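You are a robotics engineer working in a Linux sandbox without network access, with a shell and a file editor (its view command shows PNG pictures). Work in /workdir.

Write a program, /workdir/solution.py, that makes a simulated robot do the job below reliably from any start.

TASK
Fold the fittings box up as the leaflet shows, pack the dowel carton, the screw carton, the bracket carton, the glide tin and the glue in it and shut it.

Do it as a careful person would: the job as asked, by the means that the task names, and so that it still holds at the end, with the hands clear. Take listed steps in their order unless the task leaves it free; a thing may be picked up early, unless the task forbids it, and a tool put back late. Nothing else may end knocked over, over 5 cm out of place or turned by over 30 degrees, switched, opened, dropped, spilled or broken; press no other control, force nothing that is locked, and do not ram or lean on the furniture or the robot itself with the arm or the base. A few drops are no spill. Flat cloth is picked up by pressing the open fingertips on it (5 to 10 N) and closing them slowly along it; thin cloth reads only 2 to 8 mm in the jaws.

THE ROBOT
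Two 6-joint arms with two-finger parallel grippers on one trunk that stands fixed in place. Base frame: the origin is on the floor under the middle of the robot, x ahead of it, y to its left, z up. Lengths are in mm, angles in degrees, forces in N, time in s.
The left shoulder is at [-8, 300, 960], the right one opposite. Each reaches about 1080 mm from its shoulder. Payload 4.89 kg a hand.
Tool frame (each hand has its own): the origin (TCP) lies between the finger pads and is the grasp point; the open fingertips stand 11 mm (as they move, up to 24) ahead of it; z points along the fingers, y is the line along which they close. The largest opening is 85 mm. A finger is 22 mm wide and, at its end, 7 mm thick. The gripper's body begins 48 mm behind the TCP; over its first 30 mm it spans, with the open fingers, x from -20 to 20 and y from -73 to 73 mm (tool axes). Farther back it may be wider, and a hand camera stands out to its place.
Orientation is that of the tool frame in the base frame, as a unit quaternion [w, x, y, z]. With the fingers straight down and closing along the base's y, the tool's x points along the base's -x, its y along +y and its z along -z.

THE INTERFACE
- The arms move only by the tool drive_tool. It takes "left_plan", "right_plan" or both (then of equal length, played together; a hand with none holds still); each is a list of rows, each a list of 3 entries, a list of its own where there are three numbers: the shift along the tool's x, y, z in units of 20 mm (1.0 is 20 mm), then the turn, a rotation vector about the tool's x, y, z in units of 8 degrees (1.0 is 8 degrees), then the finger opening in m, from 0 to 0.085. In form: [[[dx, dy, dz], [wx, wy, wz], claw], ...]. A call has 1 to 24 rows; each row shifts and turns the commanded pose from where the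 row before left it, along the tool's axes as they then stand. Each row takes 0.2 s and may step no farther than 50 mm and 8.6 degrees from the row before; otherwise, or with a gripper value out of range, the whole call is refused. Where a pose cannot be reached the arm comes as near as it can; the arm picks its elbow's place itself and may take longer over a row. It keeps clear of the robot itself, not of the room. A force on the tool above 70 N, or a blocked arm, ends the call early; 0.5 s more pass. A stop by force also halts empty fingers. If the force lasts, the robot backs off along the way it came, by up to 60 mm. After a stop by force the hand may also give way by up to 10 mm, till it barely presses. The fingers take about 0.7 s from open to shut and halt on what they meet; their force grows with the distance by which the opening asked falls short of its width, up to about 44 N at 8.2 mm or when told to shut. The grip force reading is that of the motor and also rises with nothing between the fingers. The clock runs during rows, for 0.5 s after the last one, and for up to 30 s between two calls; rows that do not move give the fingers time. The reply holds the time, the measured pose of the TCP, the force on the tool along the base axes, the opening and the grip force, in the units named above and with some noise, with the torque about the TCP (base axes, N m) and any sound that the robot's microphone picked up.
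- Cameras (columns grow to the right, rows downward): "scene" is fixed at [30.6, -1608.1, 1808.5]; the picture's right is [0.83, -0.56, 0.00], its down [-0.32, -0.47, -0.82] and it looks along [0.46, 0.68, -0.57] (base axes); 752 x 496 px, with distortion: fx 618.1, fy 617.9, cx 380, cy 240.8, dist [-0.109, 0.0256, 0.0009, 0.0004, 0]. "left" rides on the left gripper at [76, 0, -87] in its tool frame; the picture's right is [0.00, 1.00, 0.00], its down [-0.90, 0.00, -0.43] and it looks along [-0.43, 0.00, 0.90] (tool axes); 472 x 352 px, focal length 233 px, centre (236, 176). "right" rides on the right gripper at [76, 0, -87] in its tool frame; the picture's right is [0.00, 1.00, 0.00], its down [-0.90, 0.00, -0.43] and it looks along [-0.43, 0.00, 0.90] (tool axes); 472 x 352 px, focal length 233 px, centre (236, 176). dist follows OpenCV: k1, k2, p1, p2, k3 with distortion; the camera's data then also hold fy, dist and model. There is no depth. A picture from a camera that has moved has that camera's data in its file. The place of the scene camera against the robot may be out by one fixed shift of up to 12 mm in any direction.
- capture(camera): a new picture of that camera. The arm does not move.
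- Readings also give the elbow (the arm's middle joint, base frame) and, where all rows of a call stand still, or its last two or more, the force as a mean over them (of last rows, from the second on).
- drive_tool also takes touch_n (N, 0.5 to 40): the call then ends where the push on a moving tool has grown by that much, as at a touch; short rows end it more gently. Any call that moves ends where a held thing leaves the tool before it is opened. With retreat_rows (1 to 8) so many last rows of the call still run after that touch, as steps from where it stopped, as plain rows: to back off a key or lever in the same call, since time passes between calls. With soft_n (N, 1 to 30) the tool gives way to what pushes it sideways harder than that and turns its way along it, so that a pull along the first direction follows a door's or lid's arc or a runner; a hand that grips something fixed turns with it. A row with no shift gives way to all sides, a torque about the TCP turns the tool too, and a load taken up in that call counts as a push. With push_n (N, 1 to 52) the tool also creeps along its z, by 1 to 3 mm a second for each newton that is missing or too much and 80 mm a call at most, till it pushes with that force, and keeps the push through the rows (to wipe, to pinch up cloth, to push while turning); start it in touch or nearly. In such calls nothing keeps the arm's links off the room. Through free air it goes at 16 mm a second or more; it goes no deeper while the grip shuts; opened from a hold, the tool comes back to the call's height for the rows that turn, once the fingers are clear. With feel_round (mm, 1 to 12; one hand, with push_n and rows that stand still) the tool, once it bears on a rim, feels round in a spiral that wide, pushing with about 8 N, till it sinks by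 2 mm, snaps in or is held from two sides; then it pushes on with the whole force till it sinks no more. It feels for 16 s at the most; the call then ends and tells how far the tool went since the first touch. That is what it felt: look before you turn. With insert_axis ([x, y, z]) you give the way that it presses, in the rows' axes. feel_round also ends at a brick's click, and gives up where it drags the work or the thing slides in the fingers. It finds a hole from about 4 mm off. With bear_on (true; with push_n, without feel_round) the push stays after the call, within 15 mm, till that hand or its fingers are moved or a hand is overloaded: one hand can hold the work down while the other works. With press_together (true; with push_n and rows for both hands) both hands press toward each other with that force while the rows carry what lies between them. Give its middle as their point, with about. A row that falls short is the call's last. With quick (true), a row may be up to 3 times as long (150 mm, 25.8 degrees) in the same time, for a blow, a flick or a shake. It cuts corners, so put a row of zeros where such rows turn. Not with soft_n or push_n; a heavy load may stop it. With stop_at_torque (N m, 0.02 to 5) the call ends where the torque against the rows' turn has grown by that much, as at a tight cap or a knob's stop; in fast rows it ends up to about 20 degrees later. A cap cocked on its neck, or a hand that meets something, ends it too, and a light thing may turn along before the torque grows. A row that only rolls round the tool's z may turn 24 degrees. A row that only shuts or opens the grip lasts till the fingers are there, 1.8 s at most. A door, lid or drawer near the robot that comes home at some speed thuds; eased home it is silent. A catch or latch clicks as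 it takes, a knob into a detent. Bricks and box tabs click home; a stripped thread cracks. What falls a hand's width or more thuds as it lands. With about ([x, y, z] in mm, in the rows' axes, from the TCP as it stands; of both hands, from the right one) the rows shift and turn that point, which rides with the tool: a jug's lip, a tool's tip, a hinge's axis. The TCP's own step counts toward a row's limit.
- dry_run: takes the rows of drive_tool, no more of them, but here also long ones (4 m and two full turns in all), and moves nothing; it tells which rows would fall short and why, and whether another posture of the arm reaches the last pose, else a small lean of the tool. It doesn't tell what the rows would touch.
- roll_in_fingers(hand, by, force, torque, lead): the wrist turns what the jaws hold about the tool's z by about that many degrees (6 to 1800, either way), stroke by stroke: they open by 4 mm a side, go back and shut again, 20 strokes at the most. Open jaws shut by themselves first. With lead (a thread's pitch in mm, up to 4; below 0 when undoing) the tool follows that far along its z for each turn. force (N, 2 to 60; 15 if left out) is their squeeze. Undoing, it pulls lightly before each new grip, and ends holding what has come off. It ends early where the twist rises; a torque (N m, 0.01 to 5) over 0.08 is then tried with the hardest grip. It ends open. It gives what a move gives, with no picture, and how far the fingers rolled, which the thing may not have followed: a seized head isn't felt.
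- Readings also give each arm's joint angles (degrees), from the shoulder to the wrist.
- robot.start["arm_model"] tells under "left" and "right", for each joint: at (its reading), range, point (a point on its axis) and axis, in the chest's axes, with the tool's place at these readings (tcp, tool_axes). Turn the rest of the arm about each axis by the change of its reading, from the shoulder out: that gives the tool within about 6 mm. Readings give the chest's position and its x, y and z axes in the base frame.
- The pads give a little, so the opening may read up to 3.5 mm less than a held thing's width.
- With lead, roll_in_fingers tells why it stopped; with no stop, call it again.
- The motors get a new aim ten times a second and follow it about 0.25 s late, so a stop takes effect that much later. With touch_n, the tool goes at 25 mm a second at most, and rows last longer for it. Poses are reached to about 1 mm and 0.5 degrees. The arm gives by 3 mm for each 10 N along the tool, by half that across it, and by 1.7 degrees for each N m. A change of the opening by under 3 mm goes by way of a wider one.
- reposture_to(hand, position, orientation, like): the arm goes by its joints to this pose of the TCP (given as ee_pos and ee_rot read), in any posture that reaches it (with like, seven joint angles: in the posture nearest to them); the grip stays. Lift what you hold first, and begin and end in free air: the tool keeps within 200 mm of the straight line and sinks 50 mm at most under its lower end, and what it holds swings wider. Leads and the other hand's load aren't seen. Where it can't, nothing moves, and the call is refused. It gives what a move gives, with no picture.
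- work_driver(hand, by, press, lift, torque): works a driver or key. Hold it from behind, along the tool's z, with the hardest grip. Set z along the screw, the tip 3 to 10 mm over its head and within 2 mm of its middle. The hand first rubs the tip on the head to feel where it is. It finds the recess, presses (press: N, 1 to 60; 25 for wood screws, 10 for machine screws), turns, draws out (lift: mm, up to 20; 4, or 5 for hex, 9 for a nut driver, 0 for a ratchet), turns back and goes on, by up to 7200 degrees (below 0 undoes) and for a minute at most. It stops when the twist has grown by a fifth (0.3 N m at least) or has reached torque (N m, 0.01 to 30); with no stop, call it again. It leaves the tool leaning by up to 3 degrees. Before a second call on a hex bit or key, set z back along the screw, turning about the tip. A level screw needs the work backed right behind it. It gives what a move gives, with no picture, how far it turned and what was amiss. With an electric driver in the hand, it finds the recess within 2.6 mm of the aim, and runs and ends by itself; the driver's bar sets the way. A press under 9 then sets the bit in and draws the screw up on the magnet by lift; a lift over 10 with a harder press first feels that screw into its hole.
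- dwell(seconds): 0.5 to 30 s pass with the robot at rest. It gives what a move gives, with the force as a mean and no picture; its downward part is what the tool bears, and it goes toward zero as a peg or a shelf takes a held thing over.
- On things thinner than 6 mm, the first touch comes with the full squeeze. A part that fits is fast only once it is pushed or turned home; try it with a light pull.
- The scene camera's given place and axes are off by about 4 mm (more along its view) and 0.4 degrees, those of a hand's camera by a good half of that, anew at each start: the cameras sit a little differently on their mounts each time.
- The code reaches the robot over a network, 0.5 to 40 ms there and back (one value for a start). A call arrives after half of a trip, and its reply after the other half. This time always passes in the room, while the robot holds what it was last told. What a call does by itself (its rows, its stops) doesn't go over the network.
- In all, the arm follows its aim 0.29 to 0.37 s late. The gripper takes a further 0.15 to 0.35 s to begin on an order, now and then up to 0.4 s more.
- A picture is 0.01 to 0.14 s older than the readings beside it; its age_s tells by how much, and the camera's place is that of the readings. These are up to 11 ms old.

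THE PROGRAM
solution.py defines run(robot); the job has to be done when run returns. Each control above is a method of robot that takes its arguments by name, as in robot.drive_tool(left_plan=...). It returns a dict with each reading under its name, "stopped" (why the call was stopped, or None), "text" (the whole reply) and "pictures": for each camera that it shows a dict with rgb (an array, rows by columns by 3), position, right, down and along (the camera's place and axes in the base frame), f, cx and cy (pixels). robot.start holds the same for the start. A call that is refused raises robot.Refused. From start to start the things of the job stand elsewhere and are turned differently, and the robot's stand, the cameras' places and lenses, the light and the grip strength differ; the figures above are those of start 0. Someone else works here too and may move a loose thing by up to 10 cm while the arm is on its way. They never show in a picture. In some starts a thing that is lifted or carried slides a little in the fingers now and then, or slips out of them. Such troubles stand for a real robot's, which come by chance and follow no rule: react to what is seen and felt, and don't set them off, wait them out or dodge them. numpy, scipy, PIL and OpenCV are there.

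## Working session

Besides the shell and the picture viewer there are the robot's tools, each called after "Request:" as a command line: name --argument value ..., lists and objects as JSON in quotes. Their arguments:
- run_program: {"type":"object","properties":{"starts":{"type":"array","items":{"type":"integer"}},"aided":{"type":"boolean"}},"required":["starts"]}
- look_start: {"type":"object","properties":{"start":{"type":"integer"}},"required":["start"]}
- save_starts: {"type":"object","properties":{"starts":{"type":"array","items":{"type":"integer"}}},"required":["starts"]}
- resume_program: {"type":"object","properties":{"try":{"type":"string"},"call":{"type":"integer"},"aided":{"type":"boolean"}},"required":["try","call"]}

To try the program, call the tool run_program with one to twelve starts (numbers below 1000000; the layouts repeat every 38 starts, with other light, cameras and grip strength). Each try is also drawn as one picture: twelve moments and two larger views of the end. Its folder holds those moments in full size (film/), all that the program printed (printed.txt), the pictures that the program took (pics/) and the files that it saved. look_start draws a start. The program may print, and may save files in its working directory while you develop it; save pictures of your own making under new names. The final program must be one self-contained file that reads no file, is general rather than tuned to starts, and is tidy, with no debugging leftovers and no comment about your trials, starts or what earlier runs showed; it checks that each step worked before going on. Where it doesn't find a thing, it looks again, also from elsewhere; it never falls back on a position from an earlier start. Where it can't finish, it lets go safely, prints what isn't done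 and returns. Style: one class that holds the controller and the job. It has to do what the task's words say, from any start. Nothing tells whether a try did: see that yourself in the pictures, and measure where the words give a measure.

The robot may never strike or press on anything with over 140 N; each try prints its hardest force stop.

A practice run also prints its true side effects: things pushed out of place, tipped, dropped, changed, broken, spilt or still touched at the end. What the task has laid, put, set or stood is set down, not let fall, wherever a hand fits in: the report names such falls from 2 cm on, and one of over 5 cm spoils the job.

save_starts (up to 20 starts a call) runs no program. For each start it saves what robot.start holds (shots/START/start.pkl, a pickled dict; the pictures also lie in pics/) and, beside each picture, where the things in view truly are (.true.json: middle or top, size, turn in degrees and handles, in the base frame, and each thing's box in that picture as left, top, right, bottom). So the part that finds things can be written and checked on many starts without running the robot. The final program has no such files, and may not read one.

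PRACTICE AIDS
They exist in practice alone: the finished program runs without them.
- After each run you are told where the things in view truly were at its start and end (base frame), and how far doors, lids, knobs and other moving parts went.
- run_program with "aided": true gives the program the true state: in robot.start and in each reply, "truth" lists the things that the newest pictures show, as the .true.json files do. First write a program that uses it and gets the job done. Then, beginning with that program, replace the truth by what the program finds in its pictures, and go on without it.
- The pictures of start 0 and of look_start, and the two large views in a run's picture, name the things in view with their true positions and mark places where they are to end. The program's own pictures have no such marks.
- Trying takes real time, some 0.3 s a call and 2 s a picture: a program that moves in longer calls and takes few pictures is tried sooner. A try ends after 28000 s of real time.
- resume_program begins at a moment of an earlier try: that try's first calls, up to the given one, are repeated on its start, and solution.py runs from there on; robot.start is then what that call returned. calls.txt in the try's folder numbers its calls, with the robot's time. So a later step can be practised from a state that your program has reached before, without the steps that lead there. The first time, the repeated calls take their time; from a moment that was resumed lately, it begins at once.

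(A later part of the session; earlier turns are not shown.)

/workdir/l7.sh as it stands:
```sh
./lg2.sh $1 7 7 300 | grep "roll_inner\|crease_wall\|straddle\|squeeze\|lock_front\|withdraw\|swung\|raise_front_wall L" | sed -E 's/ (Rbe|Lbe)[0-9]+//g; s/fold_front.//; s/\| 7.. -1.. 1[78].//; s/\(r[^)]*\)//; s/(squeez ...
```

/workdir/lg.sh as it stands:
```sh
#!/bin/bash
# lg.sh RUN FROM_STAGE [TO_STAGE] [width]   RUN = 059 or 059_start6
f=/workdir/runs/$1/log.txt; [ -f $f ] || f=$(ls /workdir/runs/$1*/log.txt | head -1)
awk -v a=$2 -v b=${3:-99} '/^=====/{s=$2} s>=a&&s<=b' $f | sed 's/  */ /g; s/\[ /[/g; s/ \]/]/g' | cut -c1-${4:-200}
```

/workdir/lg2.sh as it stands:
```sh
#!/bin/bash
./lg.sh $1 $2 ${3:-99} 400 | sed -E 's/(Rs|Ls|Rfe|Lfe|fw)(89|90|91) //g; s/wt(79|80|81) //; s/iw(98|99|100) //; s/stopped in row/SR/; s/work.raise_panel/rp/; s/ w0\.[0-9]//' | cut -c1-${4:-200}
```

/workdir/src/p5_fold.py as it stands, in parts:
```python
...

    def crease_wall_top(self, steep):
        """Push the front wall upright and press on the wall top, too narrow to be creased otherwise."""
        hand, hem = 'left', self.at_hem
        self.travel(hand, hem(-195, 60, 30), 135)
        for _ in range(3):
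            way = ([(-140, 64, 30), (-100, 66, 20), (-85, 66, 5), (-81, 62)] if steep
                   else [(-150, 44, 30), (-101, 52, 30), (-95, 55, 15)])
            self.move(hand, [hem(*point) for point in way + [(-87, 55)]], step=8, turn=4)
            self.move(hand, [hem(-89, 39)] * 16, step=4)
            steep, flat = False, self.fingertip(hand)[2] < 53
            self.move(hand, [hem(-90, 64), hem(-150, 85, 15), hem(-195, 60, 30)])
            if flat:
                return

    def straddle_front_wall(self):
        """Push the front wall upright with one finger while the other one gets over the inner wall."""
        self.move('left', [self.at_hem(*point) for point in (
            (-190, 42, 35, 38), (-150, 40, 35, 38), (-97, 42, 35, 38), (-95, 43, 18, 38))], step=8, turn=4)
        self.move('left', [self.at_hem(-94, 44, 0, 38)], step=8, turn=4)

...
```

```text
truly, at the start (base frame, mm): fittings box middle [831.0, -537.0, 741.0], turned 175.0 degrees; dowel carton middle [707.0, -324.0, 753.0], turned 111.0 degrees; fittings box inside top [831.0, -538.0, 743.0], turned 175.0 degrees; screw carton middle [772.0, -101.0, 752.0], turned 86.0 degrees; bracket carton middle [947.0, -286.0, 754.0], turned -13.0 degrees; glide tin middle [653.0, -164.0, 751.0], turned -7.0 degrees; glue middle [790.0, -184.0, 750.0], turned 8.0 degrees; fittings box right front ear middle [715.0, -409.0, 741.0], turned to -0.0 degrees (shut 90.0, open 0.0); fittings box right side middle [705.0, -526.0, 741.0], turned to 0.0 degrees (shut 90.0, open 0.0); fittings box right back ear middle [695.0, -642.0, 741.0], turned to 0.0 degrees (shut 90.0, open 0.0); fittings box front wall middle [841.0, -420.0, 741.0], turned to -0.0 degrees (shut 90.0, open 0.0); fittings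 box wall top middle [843.0, -392.0, 741.0], turned to -0.0 degrees (shut 90.0, open 0.0); fittings box inner wall middle [846.0, -364.0, 741.0], turned to -0.0 degrees (shut 90.0, open 0.0)
truly, at the end (base frame, mm): fittings box middle [723.0, -69.0, 741.0], turned 94.0 degrees; dowel carton middle [750.0, -20.0, 756.0], turned -86.0 degrees; fittings box inside top [721.0, -69.0, 743.0], turned 94.0 degrees; screw carton middle [687.0, -131.0, 755.0], turned 94.0 degrees; glide tin middle [683.0, -71.0, 754.0], turned 68.0 degrees; glue middle [755.0, -111.0, 753.0], turned 94.0 degrees; fittings box back wall middle [632.0, -76.0, 767.0], turned to 90.5 degrees (shut 90.0, open 0.0); fittings box lid middle [718.0, -70.0, 789.0], turned to 91.3 degrees (shut 90.0, open 0.0); fittings box right front ear middle [806.0, 9.0, 767.0], turned to 89.6 degrees (shut 90.0, open 0.0); fittings box wall top middle [811.0, -63.0, 792.0], turned to 81.7 degrees (shut 90.0, open 0.0)
truly, parts that move: fittings box right front ear turns from 90 (shut) to 0 (open) degrees: -0 at the start, -54.2 to 158.9 on the way, 89.6 at the end; fittings box right side turns from 90 (shut) to 0 (open) degrees: 0 at the start, 0 to 153.4 on the way, 89.8 at the end; fittings box right back ear turns from 90 (shut) to 0 (open) degrees: 0 at the start, -54.1 to 161.7 on the way, 91.4 at the end; fittings box front wall turns from 90 (shut) to 0 (open) degrees: -0 at the start, -0.1 to 93.9 on the way, 89.5 at the end; fittings box wall top turns from 90 (shut) to 0 (open) degrees: -0 at the start, -0 to 98.5 on the way, 81.7 at the end; fittings box inner wall turns from 90 (shut) to 0 (open) degrees: -0 at the start, -1.2 to 109.4 on the way, 97.4 at the end; fittings box right lid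 wing turns from 90 (shut) to 0 (open) degrees: 0 at the start, 0 to 108.4 on the way, 87.9 at the end; fittings box lid flap turns from 90 (shut) to 0 (open) degrees: 0 at the start, -0.1 to 168.2 on the way, 100.2 at the end
[0:0@0s] [1:15@28s] [2:76@157s] [3:152@318s] [4:160@334s] [5:204@431s] [6:223@483s] [7:244@539s] [8:392@910s] [9:466@1052s] [10:492@1128s] [11:502@1157s] [12:587@1325s] The box is folded, packed and shut.

start 15: the program ran to its end; ended at 1228 s after 522 calls; force stops 0; side effects: none; picture: runs/066_start15/film.png
truly, at the start (base frame, mm): fittings box middle [797.0, -535.0, 741.0], turned -178.0 degrees; dowel carton middle [644.0, -175.0, 753.0], turned 153.0 degrees; fittings box inside top [797.0, -536.0, 743.0], turned -178.0 degrees; screw carton middle [820.0, -42.0, 752.0], turned 38.0 degrees; bracket carton middle [957.0, -310.0, 754.0], turned -103.0 degrees; glide tin middle [736.0, -215.0, 751.0], turned 127.0 degrees; glue middle [738.0, -42.0, 750.0], turned -88.0 degrees; fittings box right side middle [671.0, -540.0, 741.0], turned to 0.0 degrees (shut 90.0, open 0.0); fittings box right front ear middle [666.0, -423.0, 741.0], turned to -0.0 degrees (shut 90.0, open 0.0); fittings box right back ear middle [676.0, -656.0, 741.0], turned to 0.0 degrees (shut 90.0, open 0.0); fittings box right lid wing middle [691.0, -771.0, 741.0], turned to 0.0 degrees (shut 90.0, open 0.0); fittings box front wall middle [792.0, -418.0, 741.0], turned to -0.0 degrees (shut 90.0, open 0.0); fittings box wall top middle [791.0, -390.0, 741.0], turned to -0.0 degrees (shut 90.0, open 0.0); fittings box back wall middle [802.0, -651.0, 741.0], turned to -0.0 degrees (shut 90.0, open 0.0)
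truly, at the end (base frame, mm): dowel carton middle [753.0, -25.0, 756.0], turned -86.0 degrees; fittings box inside top [724.0, -74.0, 743.0], turned 94.0 degrees; screw carton middle [689.0, -135.0, 755.0], turned 94.0 degrees; bracket carton middle [682.0, -21.0, 757.0], turned -86.0 degrees; glide tin middle [686.0, -76.0, 754.0], turned -156.0 degrees; glue middle [758.0, -115.0, 753.0], turned -86.0 degrees; fittings box right side middle [718.0, 27.0, 767.0], turned to 89.7 degrees (shut 90.0, open 0.0); fittings box back wall middle [634.0, -81.0, 767.0], turned to 90.5 degrees (shut 90.0, open 0.0); fittings box lid middle [721.0, -74.0, 789.0], turned to 91.4 degrees (shut 90.0, open 0.0)
truly, parts that move: fittings box right side turns from 90 (shut) to 0 (open) degrees: 0 at the start, 0 to 151.7 on the way, 89.7 at the end; fittings box right front ear turns from 90 (shut) to 0 (open) degrees: -0 at the start, -48.3 to 155.9 on the way, 89.6 at the end; fittings box right back ear turns from 90 (shut) to 0 (open) degrees: 0 at the start, -48.2 to 158.2 on the way, 90.3 at the end; fittings box right lid wing turns from 90 (shut) to 0 (open) degrees: 0 at the start, 0 to 110.6 on the way, 87.9 at the end; fittings box front wall turns from 90 (shut) to 0 (open) degrees: -0 at the start, -0.1 to 93.9 on the way, 89.5 at the end; fittings box wall top turns from 90 (shut) to 0 (open) degrees: -0 at the start, -0 to 98.4 on the way, 83.1 at the end; fittings box back wall turns from 90 (shut) to 0 (open) degrees: -0 at the start, -0.2 to 90.5 on the way, 90.5 at the end; fittings box lid flap turns from 90 (shut) to 0 (open) degrees: 0 at the start, -0.1 to 169.3 on the way, 100.8 at the end
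[0:0@0s] [1:13@26s] [2:76@167s] [3:102@234s] [4:110@250s] [5:156@352s] [6:175@406s] [7:196@463s] [8:296@716s] [9:370@863s] [10:396@942s] [11:406@971s] [12:499@1162s] The box is folded, packed and shut.

start 16: the program ran to its end; ended at 1017 s after 446 calls; force stops 0; side effects: none; picture: runs/066_start16/film.png
truly, at the start (base frame, mm): fittings box middle [750.0, -541.0, 741.0], turned 178.0 degrees; dowel carton middle [777.0, -216.0, 753.0], turned 115.0 degrees; fittings box inside top [750.0, -543.0, 743.0], turned 178.0 degrees; screw carton middle [752.0, -69.0, 752.0], turned -86.0 degrees; bracket carton middle [902.0, -209.0, 754.0], turned 178.0 degrees; glide tin middle [652.0, -128.0, 751.0], turned 94.0 degrees; glue middle [835.0, -114.0, 750.0], turned -95.0 degrees; fittings box right front ear middle [627.0, -420.0, 741.0], turned to -0.0 degrees (shut 90.0, open 0.0); fittings box right side middle [623.0, -538.0, 741.0], turned to 0.0 degrees (shut 90.0, open 0.0); fittings box right back ear middle [620.0, -654.0, 741.0], turned to 0.0 degrees (shut 90.0, open 0.0); fittings box front wall middle [753.0, -424.0, 741.0], turned to -0.0 degrees (shut 90.0, open 0.0); fittings box wall top middle [754.0, -396.0, 741.0], turned to -0.0 degrees (shut 90.0, open 0.0); fittings box inner wall middle [755.0, -368.0, 741.0], turned to -0.0 degrees (shut 90.0, open 0.0); fittings box back wall middle [747.0, -658.0, 741.0], turned to -0.0 degrees (shut 90.0, open 0.0)
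truly, at the end (base frame, mm): fittings box middle [727.0, -74.0, 741.0], turned 95.0 degrees; dowel carton middle [755.0, -28.0, 756.0], turned -85.0 degrees; fittings box inside top [725.0, -74.0, 743.0], turned 95.0 degrees; screw carton middle [692.0, -133.0, 755.0], turned -86.0 degrees; bracket carton middle [683.0, -20.0, 757.0], turned -86.0 degrees; glide tin middle [689.0, -76.0, 754.0], turned 157.0 degrees; glue middle [761.0, -117.0, 753.0], turned -86.0 degrees; fittings box right side middle [718.0, 27.0, 767.0], turned to 89.8 degrees (shut 90.0, open 0.0); fittings box lid middle [722.0, -74.0, 789.0], turned to 91.2 degrees (shut 90.0, open 0.0); fittings box right front ear middle [809.0, 6.0, 767.0], turned to 89.6 degrees (shut 90.0, open 0.0)
truly, parts that move: fittings box right front ear turns from 90 (shut) to 0 (open) degrees: -0 at the start, -49 to 155.9 on the way, 89.6 at the end; fittings box right side turns from 90 (shut) to 0 (open) degrees: 0 at the start, 0 to 151.9 on the way, 89.8 at the end; fittings box right back ear turns from 90 (shut) to 0 (open) degrees: 0 at the start, -48.9 to 158 on the way, 90.1 at the end; fittings box front wall turns from 90 (shut) to 0 (open) degrees: -0 at the start, -0.1 to 90.9 on the way, 89.5 at the end; fittings box wall top turns from 90 (shut) to 0 (open) degrees: -0 at the start, -0 to 98.3 on the way, 81.9 at the end; fittings box inner wall turns from 90 (shut) to 0 (open) degrees: -0 at the start, -0 to 109.5 on the way, 97.2 at the end; fittings box back wall turns from 90 (shut) to 0 (open) degrees: -0 at the start, -0.2 to 90.5 on the way, 90.5 at the end; fittings box right lid wing turns from 90 (shut) to 0 (open) degrees: 0 at the start, 0 to 108.3 on the way, 87.9 at the end
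[0:0@0s] [1:13@25s] [2:78@169s] [3:96@214s] [4:104@229s] [5:149@329s] [6:168@382s] [7:189@439s] [8:237@539s] [9:307@679s] [10:332@755s] [11:342@784s] [12:423@952s] The box is folded, packed and shut.

start 18: the program ran to its end; ended at 1065 s after 469 calls; force stops 0; side effects: none; picture: runs/066_start18/film.png
truly, at the start (base frame, mm): fittings box middle [808.0, -472.0, 741.0], turned 164.0 degrees; dowel carton middle [743.0, -26.0, 753.0], turned 62.0 degrees; fittings box inside top [808.0, -473.0, 743.0], turned 164.0 degrees; screw carton middle [687.0, -174.0, 752.0], turned -69.0 degrees; bracket carton middle [912.0, -66.0, 754.0], turned 20.0 degrees; glide tin middle [792.0, -187.0, 751.0], turned 102.0 degrees; glue middle [839.0, -39.0, 750.0], turned 105.0 degrees; fittings box right side middle [686.0, -437.0, 741.0], turned to 0.0 degrees (shut 90.0, open 0.0); fittings box right back ear middle [655.0, -549.0, 741.0], turned to 0.0 degrees (shut 90.0, open 0.0); fittings box right front ear middle [718.0, -324.0, 741.0], turned to -0.0 degrees (shut 90.0, open 0.0); fittings box right lid wing middle [633.0, -663.0, 741.0], turned to 0.0 degrees (shut 90.0, open 0.0); fittings box back wall middle [777.0, -584.0, 741.0], turned to -0.0 degrees (shut 90.0, open 0.0); fittings box front wall middle [840.0, -359.0, 741.0], turned to -0.0 degrees (shut 90.0, open 0.0); fittings box lid middle [746.0, -692.0, 741.0], turned to 0.0 degrees (shut 90.0, open 0.0); fittings box wall top middle [848.0, -332.0, 741.0], turned to -0.0 degrees (shut 90.0, open 0.0); fittings box inner wall middle [855.0, -305.0, 741.0], turned to -0.0 degrees (shut 90.0, open 0.0)
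truly, at the end (base frame, mm): fittings box middle [721.0, -78.0, 741.0], turned 95.0 degrees; dowel carton middle [745.0, -27.0, 756.0], turned 95.0 degrees; fittings box inside top [719.0, -78.0, 743.0], turned 95.0 degrees; screw carton middle [685.0, -137.0, 755.0], turned 94.0 degrees; bracket carton middle [672.0, -22.0, 757.0], turned 95.0 degrees; glide tin middle [682.0, -85.0, 754.0], turned 176.0 degrees; glue middle [754.0, -122.0, 753.0], turned 95.0 degrees; fittings box right side middle [712.0, 24.0, 767.0], turned to 89.6 degrees (shut 90.0, open 0.0); fittings box right lid wing middle [710.0, 20.0, 768.0], turned to 87.9 degrees (shut 90.0, open 0.0); fittings box back wall middle [630.0, -85.0, 767.0], turned to 90.5 degrees (shut 90.0, open 0.0); fittings box lid middle [716.0, -78.0, 788.0], turned to 92.0 degrees (shut 90.0, open 0.0); fittings box right front ear middle [803.0, 2.0, 767.0], turned to 89.6 degrees (shut 90.0, open 0.0)
truly, parts that move: fittings box right side turns from 90 (shut) to 0 (open) degrees: 0 at the start, 0 to 154.6 on the way, 89.6 at the end; fittings box right back ear turns from 90 (shut) to 0 (open) degrees: 0 at the start, -58.4 to 158.2 on the way, 90.3 at the end; fittings box right front ear turns from 90 (shut) to 0 (open) degrees: -0 at the start, -58.4 to 160.7 on the way, 89.6 at the end; fittings box right lid wing turns from 90 (shut) to 0 (open) degrees: 0 at the start, 0 to 108.3 on the way, 87.9 at the end; fittings box back wall turns from 90 (shut) to 0 (open) degrees: -0 at the start, -0.2 to 90.5 on the way, 90.5 at the end; fittings box front wall turns from 90 (shut) to 0 (open) degrees: -0 at the start, -0 to 91.4 on the way, 89.5 at the end; fittings box lid turns from 90 (shut) to 0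 (open) degrees: 0 at the start, -0.1 to 92 on the way, 92 at the end; fittings box wall top turns from 90 (shut) to 0 (open) degrees: -0 at the start, -0 to 98.5 on the way, 81.7 at the end
[0:0@0s] [1:13@26s] [2:76@165s] [3:112@253s] [4:120@268s] [5:163@366s] [6:182@418s] [7:203@475s] [8:248@572s] [9:320@714s] [10:346@792s] [11:356@821s] [12:445@999s] The box is folded, packed and shut.

start 19: the program ran to its end; ended at 1070 s after 482 calls; force stops 0; side effects: none; picture: runs/066_start19/film.png
truly, at the start (base frame, mm): fittings box middle [834.0, -530.0, 741.0], turned -168.0 degrees; dowel carton middle [669.0, -225.0, 753.0], turned -133.0 degrees; fittings box inside top [835.0, -532.0, 743.0], turned -168.0 degrees; screw carton middle [793.0, -239.0, 752.0], turned -112.0 degrees; bracket carton middle [774.0, -134.0, 754.0], turned -35.0 degrees; glide tin middle [887.0, -258.0, 751.0], turned 123.0 degrees; glue middle [809.0, -14.0, 750.0], turned -33.0 degrees; fittings box right front ear middle [686.0, -442.0, 741.0], turned to -0.0 degrees (shut 90.0, open 0.0); fittings box right side middle [710.0, -557.0, 741.0], turned to 0.0 degrees (shut 90.0, open 0.0); fittings box right back ear middle [735.0, -671.0, 741.0], turned to 0.0 degrees (shut 90.0, open 0.0); fittings box front wall middle [809.0, -416.0, 741.0], turned to -0.0 degrees (shut 90.0, open 0.0); fittings box wall top middle [803.0, -388.0, 741.0], turned to -0.0 degrees (shut 90.0, open 0.0); fittings box inner wall middle [798.0, -361.0, 741.0], turned to -0.0 degrees (shut 90.0, open 0.0); fittings box back wall middle [859.0, -644.0, 741.0], turned to -0.0 degrees (shut 90.0, open 0.0); fittings box right lid wing middle [769.0, -781.0, 741.0],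 turned to 0.0 degrees (shut 90.0, open 0.0); fittings box left front ear middle [933.0, -389.0, 741.0], turned to -0.0 degrees (shut 90.0, open 0.0)
truly, at the end (base frame, mm): fittings box middle [726.0, -73.0, 741.0], turned 95.0 degrees; dowel carton middle [755.0, -27.0, 756.0], turned -85.0 degrees; fittings box inside top [725.0, -74.0, 743.0], turned 95.0 degrees; screw carton middle [693.0, -134.0, 755.0], turned -84.0 degrees; bracket carton middle [682.0, -20.0, 757.0], turned 95.0 degrees; glide tin middle [687.0, -77.0, 754.0], turned -158.0 degrees; glue middle [759.0, -115.0, 753.0], turned 95.0 degrees; fittings box right side middle [718.0, 28.0, 767.0], turned to 89.9 degrees (shut 90.0, open 0.0); fittings box back wall middle [635.0, -82.0, 767.0], turned to 90.5 degrees (shut 90.0, open 0.0); fittings box lid middle [722.0, -74.0, 789.0], turned to 91.1 degrees (shut 90.0, open 0.0)
truly, parts that move: fittings box right front ear turns from 90 (shut) to 0 (open) degrees: -0 at the start, -56 to 161.2 on the way, 89.6 at the end; fittings box right side turns from 90 (shut) to 0 (open) degrees: 0 at the start, 0 to 153.9 on the way, 89.9 at the end; fittings box right back ear turns from 90 (shut) to 0 (open) degrees: 0 at the start, -56 to 157.5 on the way, 90 at the end; fittings box front wall turns from 90 (shut) to 0 (open) degrees: -0 at the start, -0 to 91.9 on the way, 89.5 at the end; fittings box wall top turns from 90 (shut) to 0 (open) degrees: -0 at the start, -0 to 98.2 on the way, 82.9 at the end; fittings box inner wall turns from 90 (shut) to 0 (open) degrees: -0 at the start, -0 to 108.8 on the way, 96.2 at the end; fittings box back wall turns from 90 (shut) to 0 (open) degrees: -0 at the start, -0.2 to 90.5 on the way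, 90.5 at the end; fittings box right lid wing turns from 90 (shut) to 0 (open) degrees: 0 at the start, 0 to 110.2 on the way, 87.9 at the end
[0:0@0s] [1:13@26s] [2:75@157s] [3:131@284s] [4:139@300s] [5:183@396s] [6:201@447s] [7:222@503s] [8:264@594s] [9:338@735s] [10:364@811s] [11:374@839s] [12:459@1006s] The box is folded, packed and shut.

start 20: the program ran to its end; ended at 2037 s after 821 calls; force stops 0; side effects: none; picture: runs/066_start20/film.png
truly, at the start (base frame, mm): fittings box middle [848.0, -437.0, 741.0], turned 179.0 degrees; dowel carton middle [752.0, -182.0, 753.0], turned -90.0 degrees; fittings box inside top [848.0, -439.0, 743.0], turned 179.0 degrees; screw carton middle [834.0, -166.0, 752.0], turned 42.0 degrees; bracket carton middle [971.0, -152.0, 754.0], turned 23.0 degrees; glide tin middle [777.0, -75.0, 751.0], turned -146.0 degrees; glue middle [865.0, -40.0, 750.0], turned 50.0 degrees; fittings box right side middle [722.0, -436.0, 741.0], turned to 0.0 degrees (shut 90.0, open 0.0); fittings box right back ear middle [720.0, -552.0, 741.0], turned to 0.0 degrees (shut 90.0, open 0.0); fittings box right front ear middle [723.0, -318.0, 741.0], turned to -0.0 degrees (shut 90.0, open 0.0); fittings box right lid wing middle [729.0, -667.0, 741.0], turned to 0.0 degrees (shut 90.0, open 0.0); fittings box back wall middle [847.0, -554.0, 741.0], turned to -0.0 degrees (shut 90.0, open 0.0); fittings box lid middle [846.0, -665.0, 741.0], turned to 0.0 degrees (shut 90.0, open 0.0); fittings box front wall middle [850.0, -320.0, 741.0], turned to -0.0 degrees (shut 90.0, open 0.0); fittings box wall top middle [850.0, -292.0, 741.0], turned to -0.0 degrees (shut 90.0, open 0.0); fittings box inner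 wall middle [850.0, -264.0, 741.0], turned to -0.0 degrees (shut 90.0, open 0.0)
truly, at the end (base frame, mm): fittings box middle [754.0, -42.0, 741.0], turned 88.0 degrees; dowel carton middle [809.0, -12.0, 756.0], turned -93.0 degrees; fittings box inside top [752.0, -42.0, 743.0], turned 88.0 degrees; screw carton middle [716.0, -110.0, 755.0], turned 84.0 degrees; bracket carton middle [718.0, 4.0, 757.0], turned 87.0 degrees; glide tin middle [722.0, -53.0, 754.0], turned -100.0 degrees; glue middle [805.0, -104.0, 753.0], turned 88.0 degrees; fittings box right lid wing middle [611.0, 71.0, 863.0], turned to 58.9 degrees (shut 90.0, open 0.0); fittings box lid flap middle [581.0, -35.0, 937.0], turned to 102.5 degrees (shut 90.0, open 0.0); fittings box lid middle [592.0, -35.0, 854.0], turned to 29.9 degrees (shut 90.0, open 0.0); fittings box right back ear middle [669.0, 34.0, 766.0], turned to 90.2 degrees (shut 90.0, open 0.0); fittings box right side middle [758.0, 58.0, 767.0], turned to 91.5 degrees (shut 90.0, open 0.0); fittings box back wall middle [643.0, -38.0, 757.0], turned to 38.8 degrees (shut 90.0, open 0.0); fittings box left lid wing middle [602.0, -143.0, 863.0], turned to 60.6 degrees (shut 90.0, open 0.0); fittings box right front ear middle [845.0, 25.0, 766.0], turned to 89.6 degrees (shut 90.0, open 0.0)
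truly, parts that move: fittings box right side turns from 90 (shut) to 0 (open) degrees: 0 at the start, -0.1 to 157.7 on the way, 91.5 at the end; fittings box right back ear turns from 90 (shut) to 0 (open) degrees: 0 at the start, -68.3 to 159.2 on the way, 90.2 at the end; fittings box right front ear turns from 90 (shut) to 0 (open) degrees: -0 at the start, -68.4 to 157.9 on the way, 89.6 at the end; fittings box right lid wing turns from 90 (shut) to 0 (open) degrees: 0 at the start, -0.1 to 110.9 on the way, 58.9 at the end; fittings box back wall turns from 90 (shut) to 0 (open) degrees: -0 at the start, -0.2 to 70.5 on the way, 38.8 at the end; fittings box lid turns from 90 (shut) to 0 (open) degrees: 0 at the start, -0.2 to 58.6 on the way, 29.9 at the end; fittings box front wall turns from 90 (shut) to 0 (open) degrees: -0 at the start, -0.1 to 99.4 on the way, 89.5 at the end; fittings box wall top turns from 90 (shut) to 0 (open) degrees: -0 at the start, -0 to 98.4 on the way, 82.9 at the end
[0:0@0s] [1:11@22s] [2:74@158s] [3:129@289s] [4:137@305s] [5:181@404s] [6:200@457s] [7:221@514s] Could not raise and lock the front wall: the front wall would not lock.
[7:346@842s] [8:449@1102s] [9:524@1247s] [10:550@1325s] [11:560@1354s] [12:645@1526s] Could not shut the box: the wings would not go into the box.
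[12:701@1692s] Could not shut the box: the wings would not go into the box.
[12:757@1854s] Could not shut the box: the wings would not go into the box.
Not done: shut the box.

start 21: the program ran to its end; ended at 1087 s after 470 calls; force stops 0; side effects: none; picture: runs/066_start21/film.png
truly, at the start (base frame, mm): fittings box middle [845.0, -482.0, 741.0], turned 156.0 degrees; dowel carton middle [775.0, -120.0, 753.0], turned 91.0 degrees; fittings box inside top [845.0, -484.0, 743.0], turned 156.0 degrees; screw carton middle [874.0, -66.0, 752.0], turned 122.0 degrees; bracket carton middle [746.0, 18.0, 754.0], turned 172.0 degrees; glide tin middle [701.0, -227.0, 751.0], turned -44.0 degrees; glue middle [869.0, -196.0, 750.0], turned 159.0 degrees; fittings box right back ear middle [682.0, -537.0, 741.0], turned to 0.0 degrees (shut 90.0, open 0.0); fittings box right side middle [730.0, -431.0, 741.0], turned to 0.0 degrees (shut 90.0, open 0.0); fittings box right lid wing middle [645.0, -646.0, 741.0], turned to 0.0 degrees (shut 90.0, open 0.0); fittings box right front ear middle [778.0, -323.0, 741.0], turned to -0.0 degrees (shut 90.0, open 0.0); fittings box back wall middle [798.0, -589.0, 741.0], turned to -0.0 degrees (shut 90.0, open 0.0); fittings box lid middle [752.0, -691.0, 741.0], turned to 0.0 degrees (shut 90.0, open 0.0)
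truly, at the end (base frame, mm): fittings box middle [743.0, -45.0, 741.0], turned 95.0 degrees; dowel carton middle [768.0, 4.0, 756.0], turned 94.0 degrees; fittings box inside top [741.0, -45.0, 743.0], turned 95.0 degrees; screw carton middle [708.0, -105.0, 755.0], turned -85.0 degrees; bracket carton middle [698.0, 9.0, 757.0], turned -85.0 degrees; glide tin middle [703.0, -47.0, 754.0], turned 30.0 degrees; fittings box right side middle [734.0, 56.0, 767.0], turned to 89.8 degrees (shut 90.0, open 0.0); fittings box back wall middle [652.0, -53.0, 767.0], turned to 90.5 degrees (shut 90.0, open 0.0); fittings box lid middle [738.0, -46.0, 789.0], turned to 90.9 degrees (shut 90.0, open 0.0); fittings box right front ear middle [825.0, 34.0, 767.0], turned to 89.6 degrees (shut 90.0, open 0.0); fittings box wall top middle [831.0, -38.0, 792.0], turned to 81.9 degrees (shut 90.0, open 0.0)
truly, parts that move: fittings box right back ear turns from 90 (shut) to 0 (open) degrees: 0 at the start, -51.2 to 160.6 on the way, 90.7 at the end; fittings box right side turns from 90 (shut) to 0 (open) degrees: 0 at the start, -0.3 to 152.5 on the way, 89.8 at the end; fittings box right lid wing turns from 90 (shut) to 0 (open) degrees: 0 at the start, 0 to 110.2 on the way, 87.9 at the end; fittings box right front ear turns from 90 (shut) to 0 (open) degrees: -0 at the start, -51.3 to 158.3 on the way, 89.6 at the end; fittings box back wall turns from 90 (shut) to 0 (open) degrees: -0 at the start, -0.2 to 90.5 on the way, 90.5 at the end; fittings box lid turns from 90 (shut) to 0 (open) degrees: 0 at the start, -0.2 to 90.9 on the way, 90.9 at the end; fittings box lid flap turns from 90 (shut) to 0 (open) degrees: 0 at the start, -0.1 to 169.3 on the way, 100.8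 at the end; fittings box left lid wing turns from 90 (shut) to 0 (open) degrees: 0 at the start, 0 to 112 on the way, 87.9 at the end
[0:0@0s] [1:11@22s] The bracket carton slipped; picking it up again.
[2:82@177s] [3:119@265s] [4:127@281s] [5:171@382s] [6:190@437s] [7:210@492s] [8:255@592s] [9:327@736s] [10:352@814s] [11:362@843s] [12:447@1020s] The box is folded, packed and shut.

start 22: the program ran to its end; ended at 1553 s after 655 calls; force stops 0; side effects: none; picture: runs/066_start22/film.png
truly, at the start (base frame, mm): fittings box middle [778.0, -465.0, 741.0], turned -162.0 degrees; dowel carton middle [678.0, -221.0, 753.0], turned 44.0 degrees; fittings box inside top [779.0, -467.0, 743.0], turned -162.0 degrees; screw carton middle [892.0, -201.0, 752.0], turned 79.0 degrees; bracket carton middle [790.0, -201.0, 754.0], turned -9.0 degrees; glide tin middle [740.0, -73.0, 751.0], turned 175.0 degrees; glue middle [816.0, -102.0, 750.0], turned 51.0 degrees; fittings box right side middle [657.0, -504.0, 741.0], turned to 0.0 degrees (shut 90.0, open 0.0); fittings box right front ear middle [622.0, -392.0, 741.0], turned to -0.0 degrees (shut 90.0, open 0.0); fittings box right back ear middle [693.0, -614.0, 741.0], turned to 0.0 degrees (shut 90.0, open 0.0); fittings box right lid wing middle [737.0, -721.0, 741.0], turned to 0.0 degrees (shut 90.0, open 0.0); fittings box front wall middle [743.0, -354.0, 741.0], turned to -0.0 degrees (shut 90.0, open 0.0); fittings box back wall middle [813.0, -577.0, 741.0], turned to -0.0 degrees (shut 90.0, open 0.0); fittings box wall top middle [734.0, -327.0, 741.0], turned to -0.0 degrees (shut 90.0, open 0.0); fittings box inner wall middle [726.0, -300.0, 741.0], turned to -0.0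 degrees (shut 90.0, open 0.0); fittings box lid middle [847.0, -683.0, 741.0], turned to 0.0 degrees (shut 90.0, open 0.0)
truly, at the end (base frame, mm): fittings box middle [728.0, -80.0, 741.0], turned 94.0 degrees; dowel carton middle [757.0, -35.0, 756.0], turned 93.0 degrees; fittings box inside top [726.0, -80.0, 743.0], turned 94.0 degrees; bracket carton middle [686.0, -25.0, 757.0], turned 94.0 degrees; glide tin middle [689.0, -80.0, 754.0], turned -121.0 degrees; glue middle [761.0, -125.0, 753.0], turned 93.0 degrees; fittings box right lid wing middle [720.0, 18.0, 769.0], turned to 87.9 degrees (shut 90.0, open 0.0); fittings box right side middle [722.0, 22.0, 767.0], turned to 89.6 degrees (shut 90.0, open 0.0); fittings box back wall middle [637.0, -86.0, 767.0], turned to 90.5 degrees (shut 90.0, open 0.0); fittings box lid middle [724.0, -80.0, 789.0], turned to 91.2 degrees (shut 90.0, open 0.0)
truly, parts that move: fittings box right side turns from 90 (shut) to 0 (open) degrees: 0 at the start, 0 to 148.6 on the way, 89.6 at the end; fittings box right front ear turns from 90 (shut) to 0 (open) degrees: -0 at the start, -36 to 160.6 on the way, 89.6 at the end; fittings box right back ear turns from 90 (shut) to 0 (open) degrees: 0 at the start, -35.9 to 156.9 on the way, 90.1 at the end; fittings box right lid wing turns from 90 (shut) to 0 (open) degrees: 0 at the start, 0 to 105.7 on the way, 87.9 at the end; fittings box front wall turns from 90 (shut) to 0 (open) degrees: -0 at the start, -0 to 102 on the way, 89.5 at the end; fittings box back wall turns from 90 (shut) to 0 (open) degrees: -0 at the start, -0.2 to 90.5 on the way, 90.5 at the end; fittings box wall top turns from 90 (shut) to 0 (open) degrees: -0 at the start, -0 to 98.2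 on the way, 82.7 at the end; fittings box inner wall turns from 90 (shut) to 0 (open) degrees: -0 at the start, -0.8 to 109.1 on the way, 96.4 at the end
[0:0@0s] [1:11@22s] [2:71@151s] [3:107@239s] [4:115@255s] [5:168@365s] [6:187@419s] [7:208@475s] Could not raise and lock the front wall: the front wall would not lock.
[7:337@812s] [8:440@1073s] [9:513@1216s] [10:539@1293s] [11:549@1321s] [12:632@1488s] The box is folded, packed and shut.

start 23: the program ran to its end; ended at 1035 s after 460 calls; force stops 0; side effects: none; picture: runs/066_start23/film.png
truly, at the start (base frame, mm): fittings box middle [845.0, -383.0, 741.0], turned 178.0 degrees; dowel carton middle [911.0, -103.0, 753.0], turned -77.0 degrees; fittings box inside top [845.0, -385.0, 743.0], turned 178.0 degrees; screw carton middle [636.0, -255.0, 752.0], turned -102.0 degrees; bracket carton middle [674.0, -149.0, 754.0], turned 94.0 degrees; glide tin middle [797.0, -25.0, 751.0], turned 136.0 degrees; glue middle [793.0, -141.0, 750.0], turned -7.0 degrees; fittings box right back ear middle [713.0, -494.0, 741.0], turned to 0.0 degrees (shut 90.0, open 0.0); fittings box right side middle [718.0, -378.0, 741.0], turned to 0.0 degrees (shut 90.0, open 0.0); fittings box right lid wing middle [719.0, -609.0, 741.0], turned to 0.0 degrees (shut 90.0, open 0.0); fittings box right front ear middle [723.0, -260.0, 741.0], turned to -0.0 degrees (shut 90.0, open 0.0); fittings box back wall middle [840.0, -500.0, 741.0], turned to -0.0 degrees (shut 90.0, open 0.0); fittings box lid middle [835.0, -611.0, 741.0], turned to 0.0 degrees (shut 90.0, open 0.0); fittings box front wall middle [849.0, -266.0, 741.0], turned to -0.0 degrees (shut 90.0, open 0.0); fittings box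 wall top middle [851.0, -238.0, 741.0], turned to -0.0 degrees (shut 90.0, open 0.0); fittings box inner wall middle [852.0, -210.0, 741.0], turned to -0.0 degrees (shut 90.0, open 0.0)
truly, at the end (base frame, mm): fittings box middle [722.0, -75.0, 741.0], turned 95.0 degrees; dowel carton middle [749.0, -26.0, 756.0], turned -85.0 degrees; fittings box inside top [721.0, -75.0, 743.0], turned 95.0 degrees; screw carton middle [688.0, -134.0, 755.0], turned -86.0 degrees; bracket carton middle [678.0, -21.0, 757.0], turned 94.0 degrees; glide tin middle [683.0, -78.0, 754.0], turned -162.0 degrees; glue middle [756.0, -117.0, 753.0], turned 94.0 degrees; fittings box right side middle [714.0, 27.0, 767.0], turned to 89.9 degrees (shut 90.0, open 0.0); fittings box right lid wing middle [713.0, 23.0, 769.0], turned to 87.9 degrees (shut 90.0, open 0.0); fittings box back wall middle [631.0, -82.0, 767.0], turned to 90.5 degrees (shut 90.0, open 0.0); fittings box lid middle [718.0, -75.0, 788.0], turned to 91.7 degrees (shut 90.0, open 0.0); fittings box right front ear middle [805.0, 4.0, 767.0], turned to 89.6 degrees (shut 90.0, open 0.0)
truly, parts that move: fittings box right back ear turns from 90 (shut) to 0 (open) degrees: 0 at the start, -62.1 to 160.3 on the way, 90 at the end; fittings box right side turns from 90 (shut) to 0 (open) degrees: 0 at the start, 0 to 155.7 on the way, 89.9 at the end; fittings box right lid wing turns from 90 (shut) to 0 (open) degrees: 0 at the start, 0 to 110.6 on the way, 87.9 at the end; fittings box right front ear turns from 90 (shut) to 0 (open) degrees: -0 at the start, -62.1 to 160.9 on the way, 89.6 at the end; fittings box back wall turns from 90 (shut) to 0 (open) degrees: -0 at the start, -0.2 to 90.5 on the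 way, 90.5 at the end; fittings box lid turns from 90 (shut) to 0 (open) degrees: 0 at the start, -0.2 to 91.7 on the way, 91.7 at the end; fittings box front wall turns from 90 (shut) to 0 (open) degrees: -0 at the start, -0 to 91.2 on the way, 89.5 at the end; fittings box wall top turns from 90 (shut) to 0 (open) degrees: -0 at the start, -0 to 98.4 on the way, 83.8 at the end
[0:0@0s] [1:13@26s] [2:78@169s] [3:105@231s] [4:113@247s] [5:161@352s] [6:180@406s] [7:201@461s] [8:245@554s] [9:317@695s] [10:343@773s] [11:353@801s] [12:437@969s] The box is folded, packed and shut.
```

```bash
cd /workdir; for s in 13 14 15 20 22; do echo "== $s"; ./l7.sh 066_start$s | sed -n '8,24p' | sed 's/crease_wall_top/cr/; s/straddle_front_wall/str/; s/raise_front_wall/rs/' | cut -c1-100; done
```

```text
== 13
241 rs [-125.5 115.8] F[-1.2 0.3] w29.8 Rs86 Ls82 Rfe86 fw43 wt18 iw4 
242 cr/go [-194.6 60.] F[-0.2 0.] Rs86 Ls82 Rfe86 fw43 wt18 iw4 
243 cr [-86. 60.4] F[-1.8 11.5] Rs85 Rfe105 Lfe98 wt39 iw9 
244 cr [-86.7 54.6] F[-0.3 28.1] Rs85 Rfe98 Lfe99 wt64 iw6 
245 cr [-194.4 60.] F[-0.3 -0.6] Rs85 Ls84 Lfe86 fw51 wt32 iw4 
246 cr [-90. 55.6] F[-10.1 2.5] Rs84 Rfe123 Lfe115 fw93 wt44 iw4 
247 cr [-88. 53.2] F[-2.4 26.8] Rs83 Rfe126 Lfe116 fw93 wt59 iw4 
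248 cr [-194.6 58.5] F[0.3 0.1] Rs83 Ls82 Lfe86 fw53 wt32 iw4 
249 cr [-88.6 54.4] F[-9.7 3.] Rs82 Rfe140 Lfe125 fw95 wt43 iw4 
250 cr [-86.3 52.8] F[-1.3 25.7] Rs79 Rfe137 Lfe125 fw97 wt50 iw4 
251 cr [-194.6 59.1] F[1. 0.5] Rs78 Ls75 Lfe86 fw55 wt32 iw4 
252 str [-75.2 50.8] F[-1. 4.1] w42.4 Rs78 Rfe111 Lfe110 fw94 wt50 iw7 
253 str [-73.2 46.5] F[-0.2 4.2] w43.5 Rs79 Rfe110 Lfe111 fw94 wt56 iw10 
254 [-73.5 39.8] F[-1.7 5.5] w44.5 Rs79 Rfe113 Lfe113 fw94 wt59 iw10 
255 withdraw [-73.7 45.3] F[-2.4 2.6] w62.9 Rs79 Rfe113 Lfe113 fw94 wt58 iw10 
256 withdraw/lift_off [-73.9 150.6] F[-0.2 -0.3] w58.9 Rs80 Ls80 Rfe86 fw55 wt32 iw4 
267 cr/go [-194.1 60.5] F[-0.3 0.3] Rs80 Ls80 Rfe86 fw55 wt32 iw4 
== 14
263 rs [-124.4 113.4] F[0.7 -0.3] w30.1 Rs88 Ls84 Rfe88 fw41 wt18 iw4 
264 cr/go [-195.1 58.5] F[0.3 -0.1] Rs88 Ls84 Rfe88 fw41 wt18 iw4 
265 cr [-86.5 61.] F[-2.1 10.1] Rs87 Rfe96 Lfe93 wt38 iw9 
266 cr [-89.5 53.6] F[-5.7 25.5] Rs87 Rfe107 Lfe98 wt51 iw5 
267 cr [-195.5 62.8] F[0.5 -0.7] Rs87 Ls84 Rfe88 fw51 wt26 iw4 
268 cr [-90.6 56.] F[-9.1 3.2] Rs87 Rfe113 Lfe101 wt41 iw5 
269 cr [-88.9 53.7] F[-7.6 27.4] Rs86 Rfe118 Lfe102 fw92 wt52 iw5 
270 cr [-194.8 60.2] F[0.1 -0.3] Rs86 Ls83 Rfe88 fw52 wt28 iw4 
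271 cr [-89.5 55.7] F[-10.6 3.5] Rs86 Rfe130 Lfe110 fw92 wt43 iw4 
272 cr [-88.2 53.5] F[-5.7 26.4] Rs85 Rfe127 Lfe114 fw93 wt52 iw4 
273 cr [-194.3 60.9] F[0.2 -0.1] Rs85 Ls83 Rfe88 fw53 wt28 iw4 
274 str [-74.9 49.9] F[-2.4 4.] w41.1 Rs84 Rfe99 Lfe97 wt48 iw9 
275 str [-73.9 45.3] F[-5.1 4.6] w41.8 Rs84 Rfe107 Lfe103 fw92 wt55 iw11 
276 [-73.5 42.2] F[-4. 9.6] w43.6 Rs84 Rfe110 Lfe104 fw92 wt58 iw12 
277 [-73.7 36.] F[-3.4 9.9] w45.0 Rs84 Rfe110 Lfe104 fw92 wt62 iw12 
278 withdraw [-74. 41.9] F[-1. 3.5] w63.8 Rs84 Rfe107 Lfe103 fw92 wt62 iw11 
279 withdraw/lift_off [-73. 143.7] F[0.5 0.8] w59.7 Rs84 Ls83 Rfe88 fw53 wt34 iw4 
== 15
215 rs [-125.4 113.8] F[0.9 0.3] w30.2 Rs85 Ls82 Rfe87 fw44 wt16 iw4 
216 cr/go [-195.5 60.] F[-0.6 -0.4] Rs85 Ls82 Rfe87 fw44 wt16 iw4 
217 cr [-86.6 60.7] F[-2.6 12.7] Rs84 Rfe112 Lfe104 fw92 wt36 iw10 
218 cr [-86.4 53.9] F[0.9 26.1] Rs84 Rfe104 Lfe104 wt70 iw5 
219 cr [-194.6 60.2] F[0.1 -0.4] Rs84 Ls84 Lfe85 fw52 wt37 iw5 
220 cr [-90.1 54.9] F[-10.2 3.1] Rs84 Rfe116 Lfe115 fw92 wt47 iw5 
221 cr [-88.2 53.1] F[-3. 26.9] Rs83 Rfe121 Lfe116 fw93 wt62 iw5 
222 cr [-194.8 59.4] F[-0.3 -0.5] Rs83 Ls83 Lfe85 fw53 wt37 iw5 
223 cr [-89.2 55.] F[-9.7 4.1] Rs83 Rfe124 Lfe119 fw93 wt46 iw4 
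224 cr [-87.2 52.9] F[-2.9 25.] Rs82 Rfe126 Lfe117 fw94 wt62 iw4 
225 cr [-193.9 59.] F[0.5 -0.4] Rs82 Ls80 Lfe85 fw54 wt37 iw4 
226 str [-75.2 51.] F[0.8 5.9] w40.2 Rs82 Rfe99 Lfe100 fw92 wt53 iw9 
227 str [-75. 46.5] F[-6.5 6.3] w42.1 Rs83 Rfe100 Lfe101 wt59 iw11 
228 [-75.9 42.3] F[-10.2 10.4] w41.8 Rs83 Rfe100 Lfe101 wt59 iw11 
229 [-75.7 35.8] F[-9. 11.7] w42.0 Rs83 Rfe109 Lfe108 fw92 wt65 iw11 
230 [-77.4 31.] F[-8. 17.2] w40.8 Rs84 Rfe108 Lfe108 fw92 wt66 iw14 
231 withdraw [-77.5 36.3] F[-1.3 3.9] w59.2 Rs84 Rfe104 Lfe104 fw92 wt66 iw10 
== 20
240 rs [-125.8 113.6] F[0.5 -0.2] w30.2 Rs86 Ls82 Rfe88 fw43 wt12 iw11 
241 cr/go [-194.1 57.3] F[-0.4 -0.2] Rs86 Ls82 Lfe85 fw43 wt12 iw11 
242 cr [-86.8 61.2] F[-3.3 13.5] Rs86 Rfe110 Lfe98 wt29 iw20 
243 cr [-89.8 53.8] F[-5.1 27.2] Rs85 Rfe132 Lfe109 fw93 wt45 iw12 
244 cr [-194. 59.1] F[0.5 -0.1] Rs85 Ls82 Rfe88 fw52 wt22 iw11 
245 cr [-90.6 55.5] F[-8.5 2.4] Rs84 Rfe136 Lfe118 fw94 wt34 iw11 
246 cr [-89.1 53.] F[-3.6 22.7] Rs82 Rfe136 Lfe119 fw95 wt43 iw11 
247 cr [-195.3 61.9] F[-0. 0.5] Rs82 Ls78 Rfe88 fw54 wt22 iw11 
248 str [-76.2 52.1] F[-1.4 4.9] w40.4 Rs81 Rfe113 Lfe104 fw93 wt39 iw18 
249 str [-74.3 48.3] F[-2.2 4.1] w41.6 Rs81 Rfe111 Lfe104 fw93 wt42 iw20 
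250 [-74.5 43.4] F[-2.6 6.5] w42.7 Rs81 Rfe113 Lfe104 fw93 wt43 iw21 
251 [-74.7 37.7] F[-4.2 11.7] w44.7 Rs81 Rfe115 Lfe106 fw93 wt45 iw22 
252 withdraw [-75. 43.3] F[-2.6 4.1] w62.0 Rs81 Rfe117 Lfe108 fw94 wt47 iw21 
253 withdraw/lift_off [-74.5 142.4] F[0.4 1.] w59.5 Rs81 Ls78 Rfe88 fw54 wt24 iw11 
264 cr/go [-193. 60.1] F[0.1 0.7] Rs81 Ls78 Rfe88 fw54 wt24 iw11 
265 cr [-90.5 56.5] F[-6.4 1.4] Rs81 Rfe121 Lfe110 fw94 wt32 iw11 
266 cr [-89.4 52.6] F[-2.6 22.] Rs79 Rfe132 Lfe118 fw96 wt42 iw11 
== 22
227 rs [-126. 113.3] F[-0.8 0.6] w30.2 Rs81 Ls81 Lfe84 fw43 wt18 iw5 
228 cr/go [-195.2 61.9] F[-0.4 0.4] Rs81 Ls81 fw43 wt18 iw5 
229 cr [-86.8 58.9] F[-2.2 11.4] Rs81 Rfe119 Lfe116 fw94 wt36 iw9 
230 cr [-87.3 49.4] F[-1. 21.7] Rs73 Rfe149 Lfe144 fw102 wt33 iw5 
231 cr [-193.6 57.3] F[0. 0.2] Rs72 Ls71 Lfe84 fw56 wt20 iw5 
232 str [-76. 48.8] F[-1.6 4.5] w41.2 Rs72 Rfe121 Lfe117 fw98 wt36 iw9 
233 str [-73.5 43.7] F[-2.1 4.3] w41.7 Rs72 Rfe130 Lfe124 fw99 wt41 iw12 
234 [-71.6 39.7] F[0.3 8.2] w42.3 Rs72 Rfe130 Lfe124 fw99 wt44 iw14 
235 [-71.1 37.8] F[-1. 18.] w43.7 Rs72 Rfe130 Lfe126 fw99 wt45 iw14 
236 [-74.7 35.6] F[-2.6 25.1] w44.1 Rs74 Rfe120 Lfe120 fw94 wt52 iw17 
237 withdraw [-74.8 40.8] F[-0.9 3.8] w62.3 Rs75 Rfe126 Lfe123 fw97 wt53 iw12 
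238 withdraw/lift_off [-76.1 135.3] F[0.2 0.9] w58.8 Rs75 Ls74 fw56 wt27 iw5 
249 cr/go [-190.5 62.1] F[0.5 0.] Rs75 Ls74 fw56 wt27 iw5 
250 cr [-92.7 54.8] F[-3.9 1.4] Rs76 Rfe109 Lfe107 fw94 wt32 iw5 
251 cr [-92.7 50.1] F[-0.6 24.7] Rs76 Rfe123 Lfe118 fw96 wt40 iw5 
252 cr [-200.3 59.6] F[0.2 0.2] Rs76 Ls74 Lfe84 fw56 wt27 iw5 
253 str [-80.4 50.6] F[-0.1 6.2] w41.0 Rs76 Rfe115 Lfe111 fw95 wt45 iw8 
```

```bash
cd /workdir; ./lg2.sh 066_start20 12 12 260 | grep -v "fit_box" | head -24 | cut -c1-190; ./lg2.sh 066_start20 9 9 260 | grep "raise_back\|measure" | cut -c1-170
```

```text
===== 12 shut the box call 645
646 1530s inspect/go R[-29.9 -9.7 275.2] F[0.3 -0.4 -0.1] | 743 -43 90 wt83 iw96 lid23 flap103 Rw59 Lw60 
647 LOOK right lid_is_tucked inspect
 = locate True [740.2 -44.6 90.2] err[-2.8 -1.6 0.2]
 = locate True [740.3 -44.7 90.2] err[-2.7 -1.7 0.2]
648 1535s tuck_wings/go R[-216.8 142.5 222.1] F[0.4 -0.1 -0.1] w85.1 | 743 -43 90 Rbe91 Lbe87 bw33 lid23 flap103 Rw59 Lw60 
649 1537s shut/tuck_wings R[-87.4 251. 111.] F[-0.2 -0.1 0.2] w85.1 | 743 -43 90 Rbe91 Lbe87 bw33 lid23 flap103 Rw59 Lw60 
650 1540s tuck_wings/go L[197.8 16. 158.1] F[-0.1 0.1 0.4] | 743 -43 90 Rbe91 Lbe87 bw33 lid23 flap103 Rw59 Lw60 
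651 1544s shut/tuck_wings R[-88.7 60.6 175.8] F[-0.7 0.1 0.1] w85.1 | 743 -43 90 Rbe91 Lbe88 bw66 lid42 flap103 Rw59 Lw60 
652 1546s tuck_wings/both L[102.7 18.8 164.5] F[9.5 -0.9 0.6] R[-56. 36.9 169.] F[-8.6 1. 1.] w86.1 | 745 -47 89 Rbe90 Lbe88 bw70 lid45 flap103 Rw94 Lw102 
653 1550s tuck_wings/both L[100.5 -29.2 108.3] F[3.3 -1.3 -2.] R[-54.6 -20.6 131.9] F[-1.9 -0.6 2.9] w85.8 | 752 -48 91 Ls92 Rbe90 wt83 lid57 flap103 Rw94 Lw103 TOUCH
654 1553s tuck_wings/both L[165.9 19.2 161.1] F[0.5 0.1 0.1] R[-89. 36.7 165.3] F[-0.4 0.6 0.4] w85.2 | 752 -48 86 Ls92 Rbe90 Lbe89 bw70 lid45 flap103 Rw59 Lw60 
655 1559s shut/tuck_wings R[-153. 250.5 170.2] F[0.8 -0.3 0.] w85.2 | 752 -48 86 Rbe90 Lbe88 bw37 lid27 flap103 Rw59 Lw60 
656 1561s shut/tuck_wings R[-213.4 141.9 221.6] F[-0.6 0.2 -0.2] w85.2 | 752 -48 86 Rbe90 Lbe88 bw37 lid27 flap103 Rw59 Lw60 
657 1562s shut/tuck_wings L[245. 19.2 207.3] F[0.1 -0.5 -0.1] | 752 -48 86 Ls92 Rbe90 Lbe88 lid27 flap103 Rw59 Lw60 
658 1566s rest/go L[275. 167.1 267.8] F[0.4 -0. -1.] | 752 -48 86 Ls92 Rbe90 Lbe88 bw37 lid27 flap103 Rw59 Lw60 
659 1570s inspect/go R[-28.4 -10.6 272.3] F[-0.6 0.2 -0.3] | 752 -48 86 Ls92 wt83 iw96 lid27 flap103 Rw59 Lw60 
660 LOOK right lid_is_tucked inspect
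 = locate True [751.6 -49. 86.3] err[-0.4 -1. 0.3]
 = locate True [751.7 -49. 86.3] err[-0.3 -1. 0.3]
661 1576s tuck_wings/go R[-216.7 143.5 222.3] F[0.2 0.1 0.2] w85.2 | 752 -48 86 Ls92 Rbe90 Lbe88 bw37 lid27 flap103 Rw59 Lw60 
662 1578s shut/tuck_wings R[-91.7 248.9 114.8] F[0.2 0.8 0.6] w85.2 | 752 -48 86 Ls92 Rbe90 Lbe88 bw37 lid27 flap103 Rw59 Lw60 
663 1581s tuck_wings/go L[196.4 17.8 158.8] F[-0.1 0.3 0.2] | 752 -48 86 Rbe90 Lbe88 bw37 lid27 flap103 Rw59 Lw60 
664 1585s shut/tuck_wings R[-90.3 61.2 177.] F[-0.2 0.6 -0.3] w85.2 | 752 -48 86 Ls92 Rbe90 Lbe89 bw66 lid43 flap103 Rw59 Lw60 
539 1294s raise_back_wall/go (l[2 1 30]z6.3) R[102.4 236.9 84.9] F[-1.1 1.1 0.7] w50.6 | 760 -69 180 Lbe87 wt82 iw97 flap103 Rw59 
540 1297s fold_back/raise_back_wall (l[2 1 30]z6.3) R[97.9 236.9 14.9] F[-3. -1.6 1.3] w2.9 | 760 -69 180 wt82 iw97 flap103 Rw89 
541 1302s fold_back/raise_back_wall (l[2 0 29]z6.4) R[99.4 117.1 138.2] F[2.6 5. 1.5] w2.9 | 759 -68 179 wt82 iw97 lid32 flap103 Rw89 
542 1304s fold_back/raise_back_wall (l[2 1 28]z6.4) R[99. 74. 144.6] F[-1.2 4.5 4.4] w3.1 | 759 -68 179 wt82 iw97 lid19 flap103 Rw89 
543 1308s fold_back/raise_back_wall L[-38. -30.5 6.3] F[2.1 -0.8 29.2] R[99. 73. 144.8] F[-0.4 3.9 4.] w3.1 | 759 -67 179 wt82 iw97 lid19 flap103 Rw89 
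544 1310s fold_back/raise_back_wall (l[3 -3 30]z6.3) R[100.7 148.9 125.] F[-2.4 -4.2 0.2] w3.1 | 759 -67 179 wt82 iw97 lid36 flap103 Rw89 
545 1312s fold_back/raise_back_wall (l[3 -1 28]z6.3) R[105.8 95.9 150.2] F[0.6 0.5 -0.1] w43.9 | 759 -68 179 Rbe91 Lbe87 wt82 iw97 Rw59 
546 1313s fold_back/raise_back_wall (l[2 -1 29]z6.3) R[63.2 149. 301.9] F[-0.4 -0.3 -0.1] w43.9 | 759 -68 179 Lbe87 wt82 iw97 bw34 
 = measure_angle back wall 36.0
```

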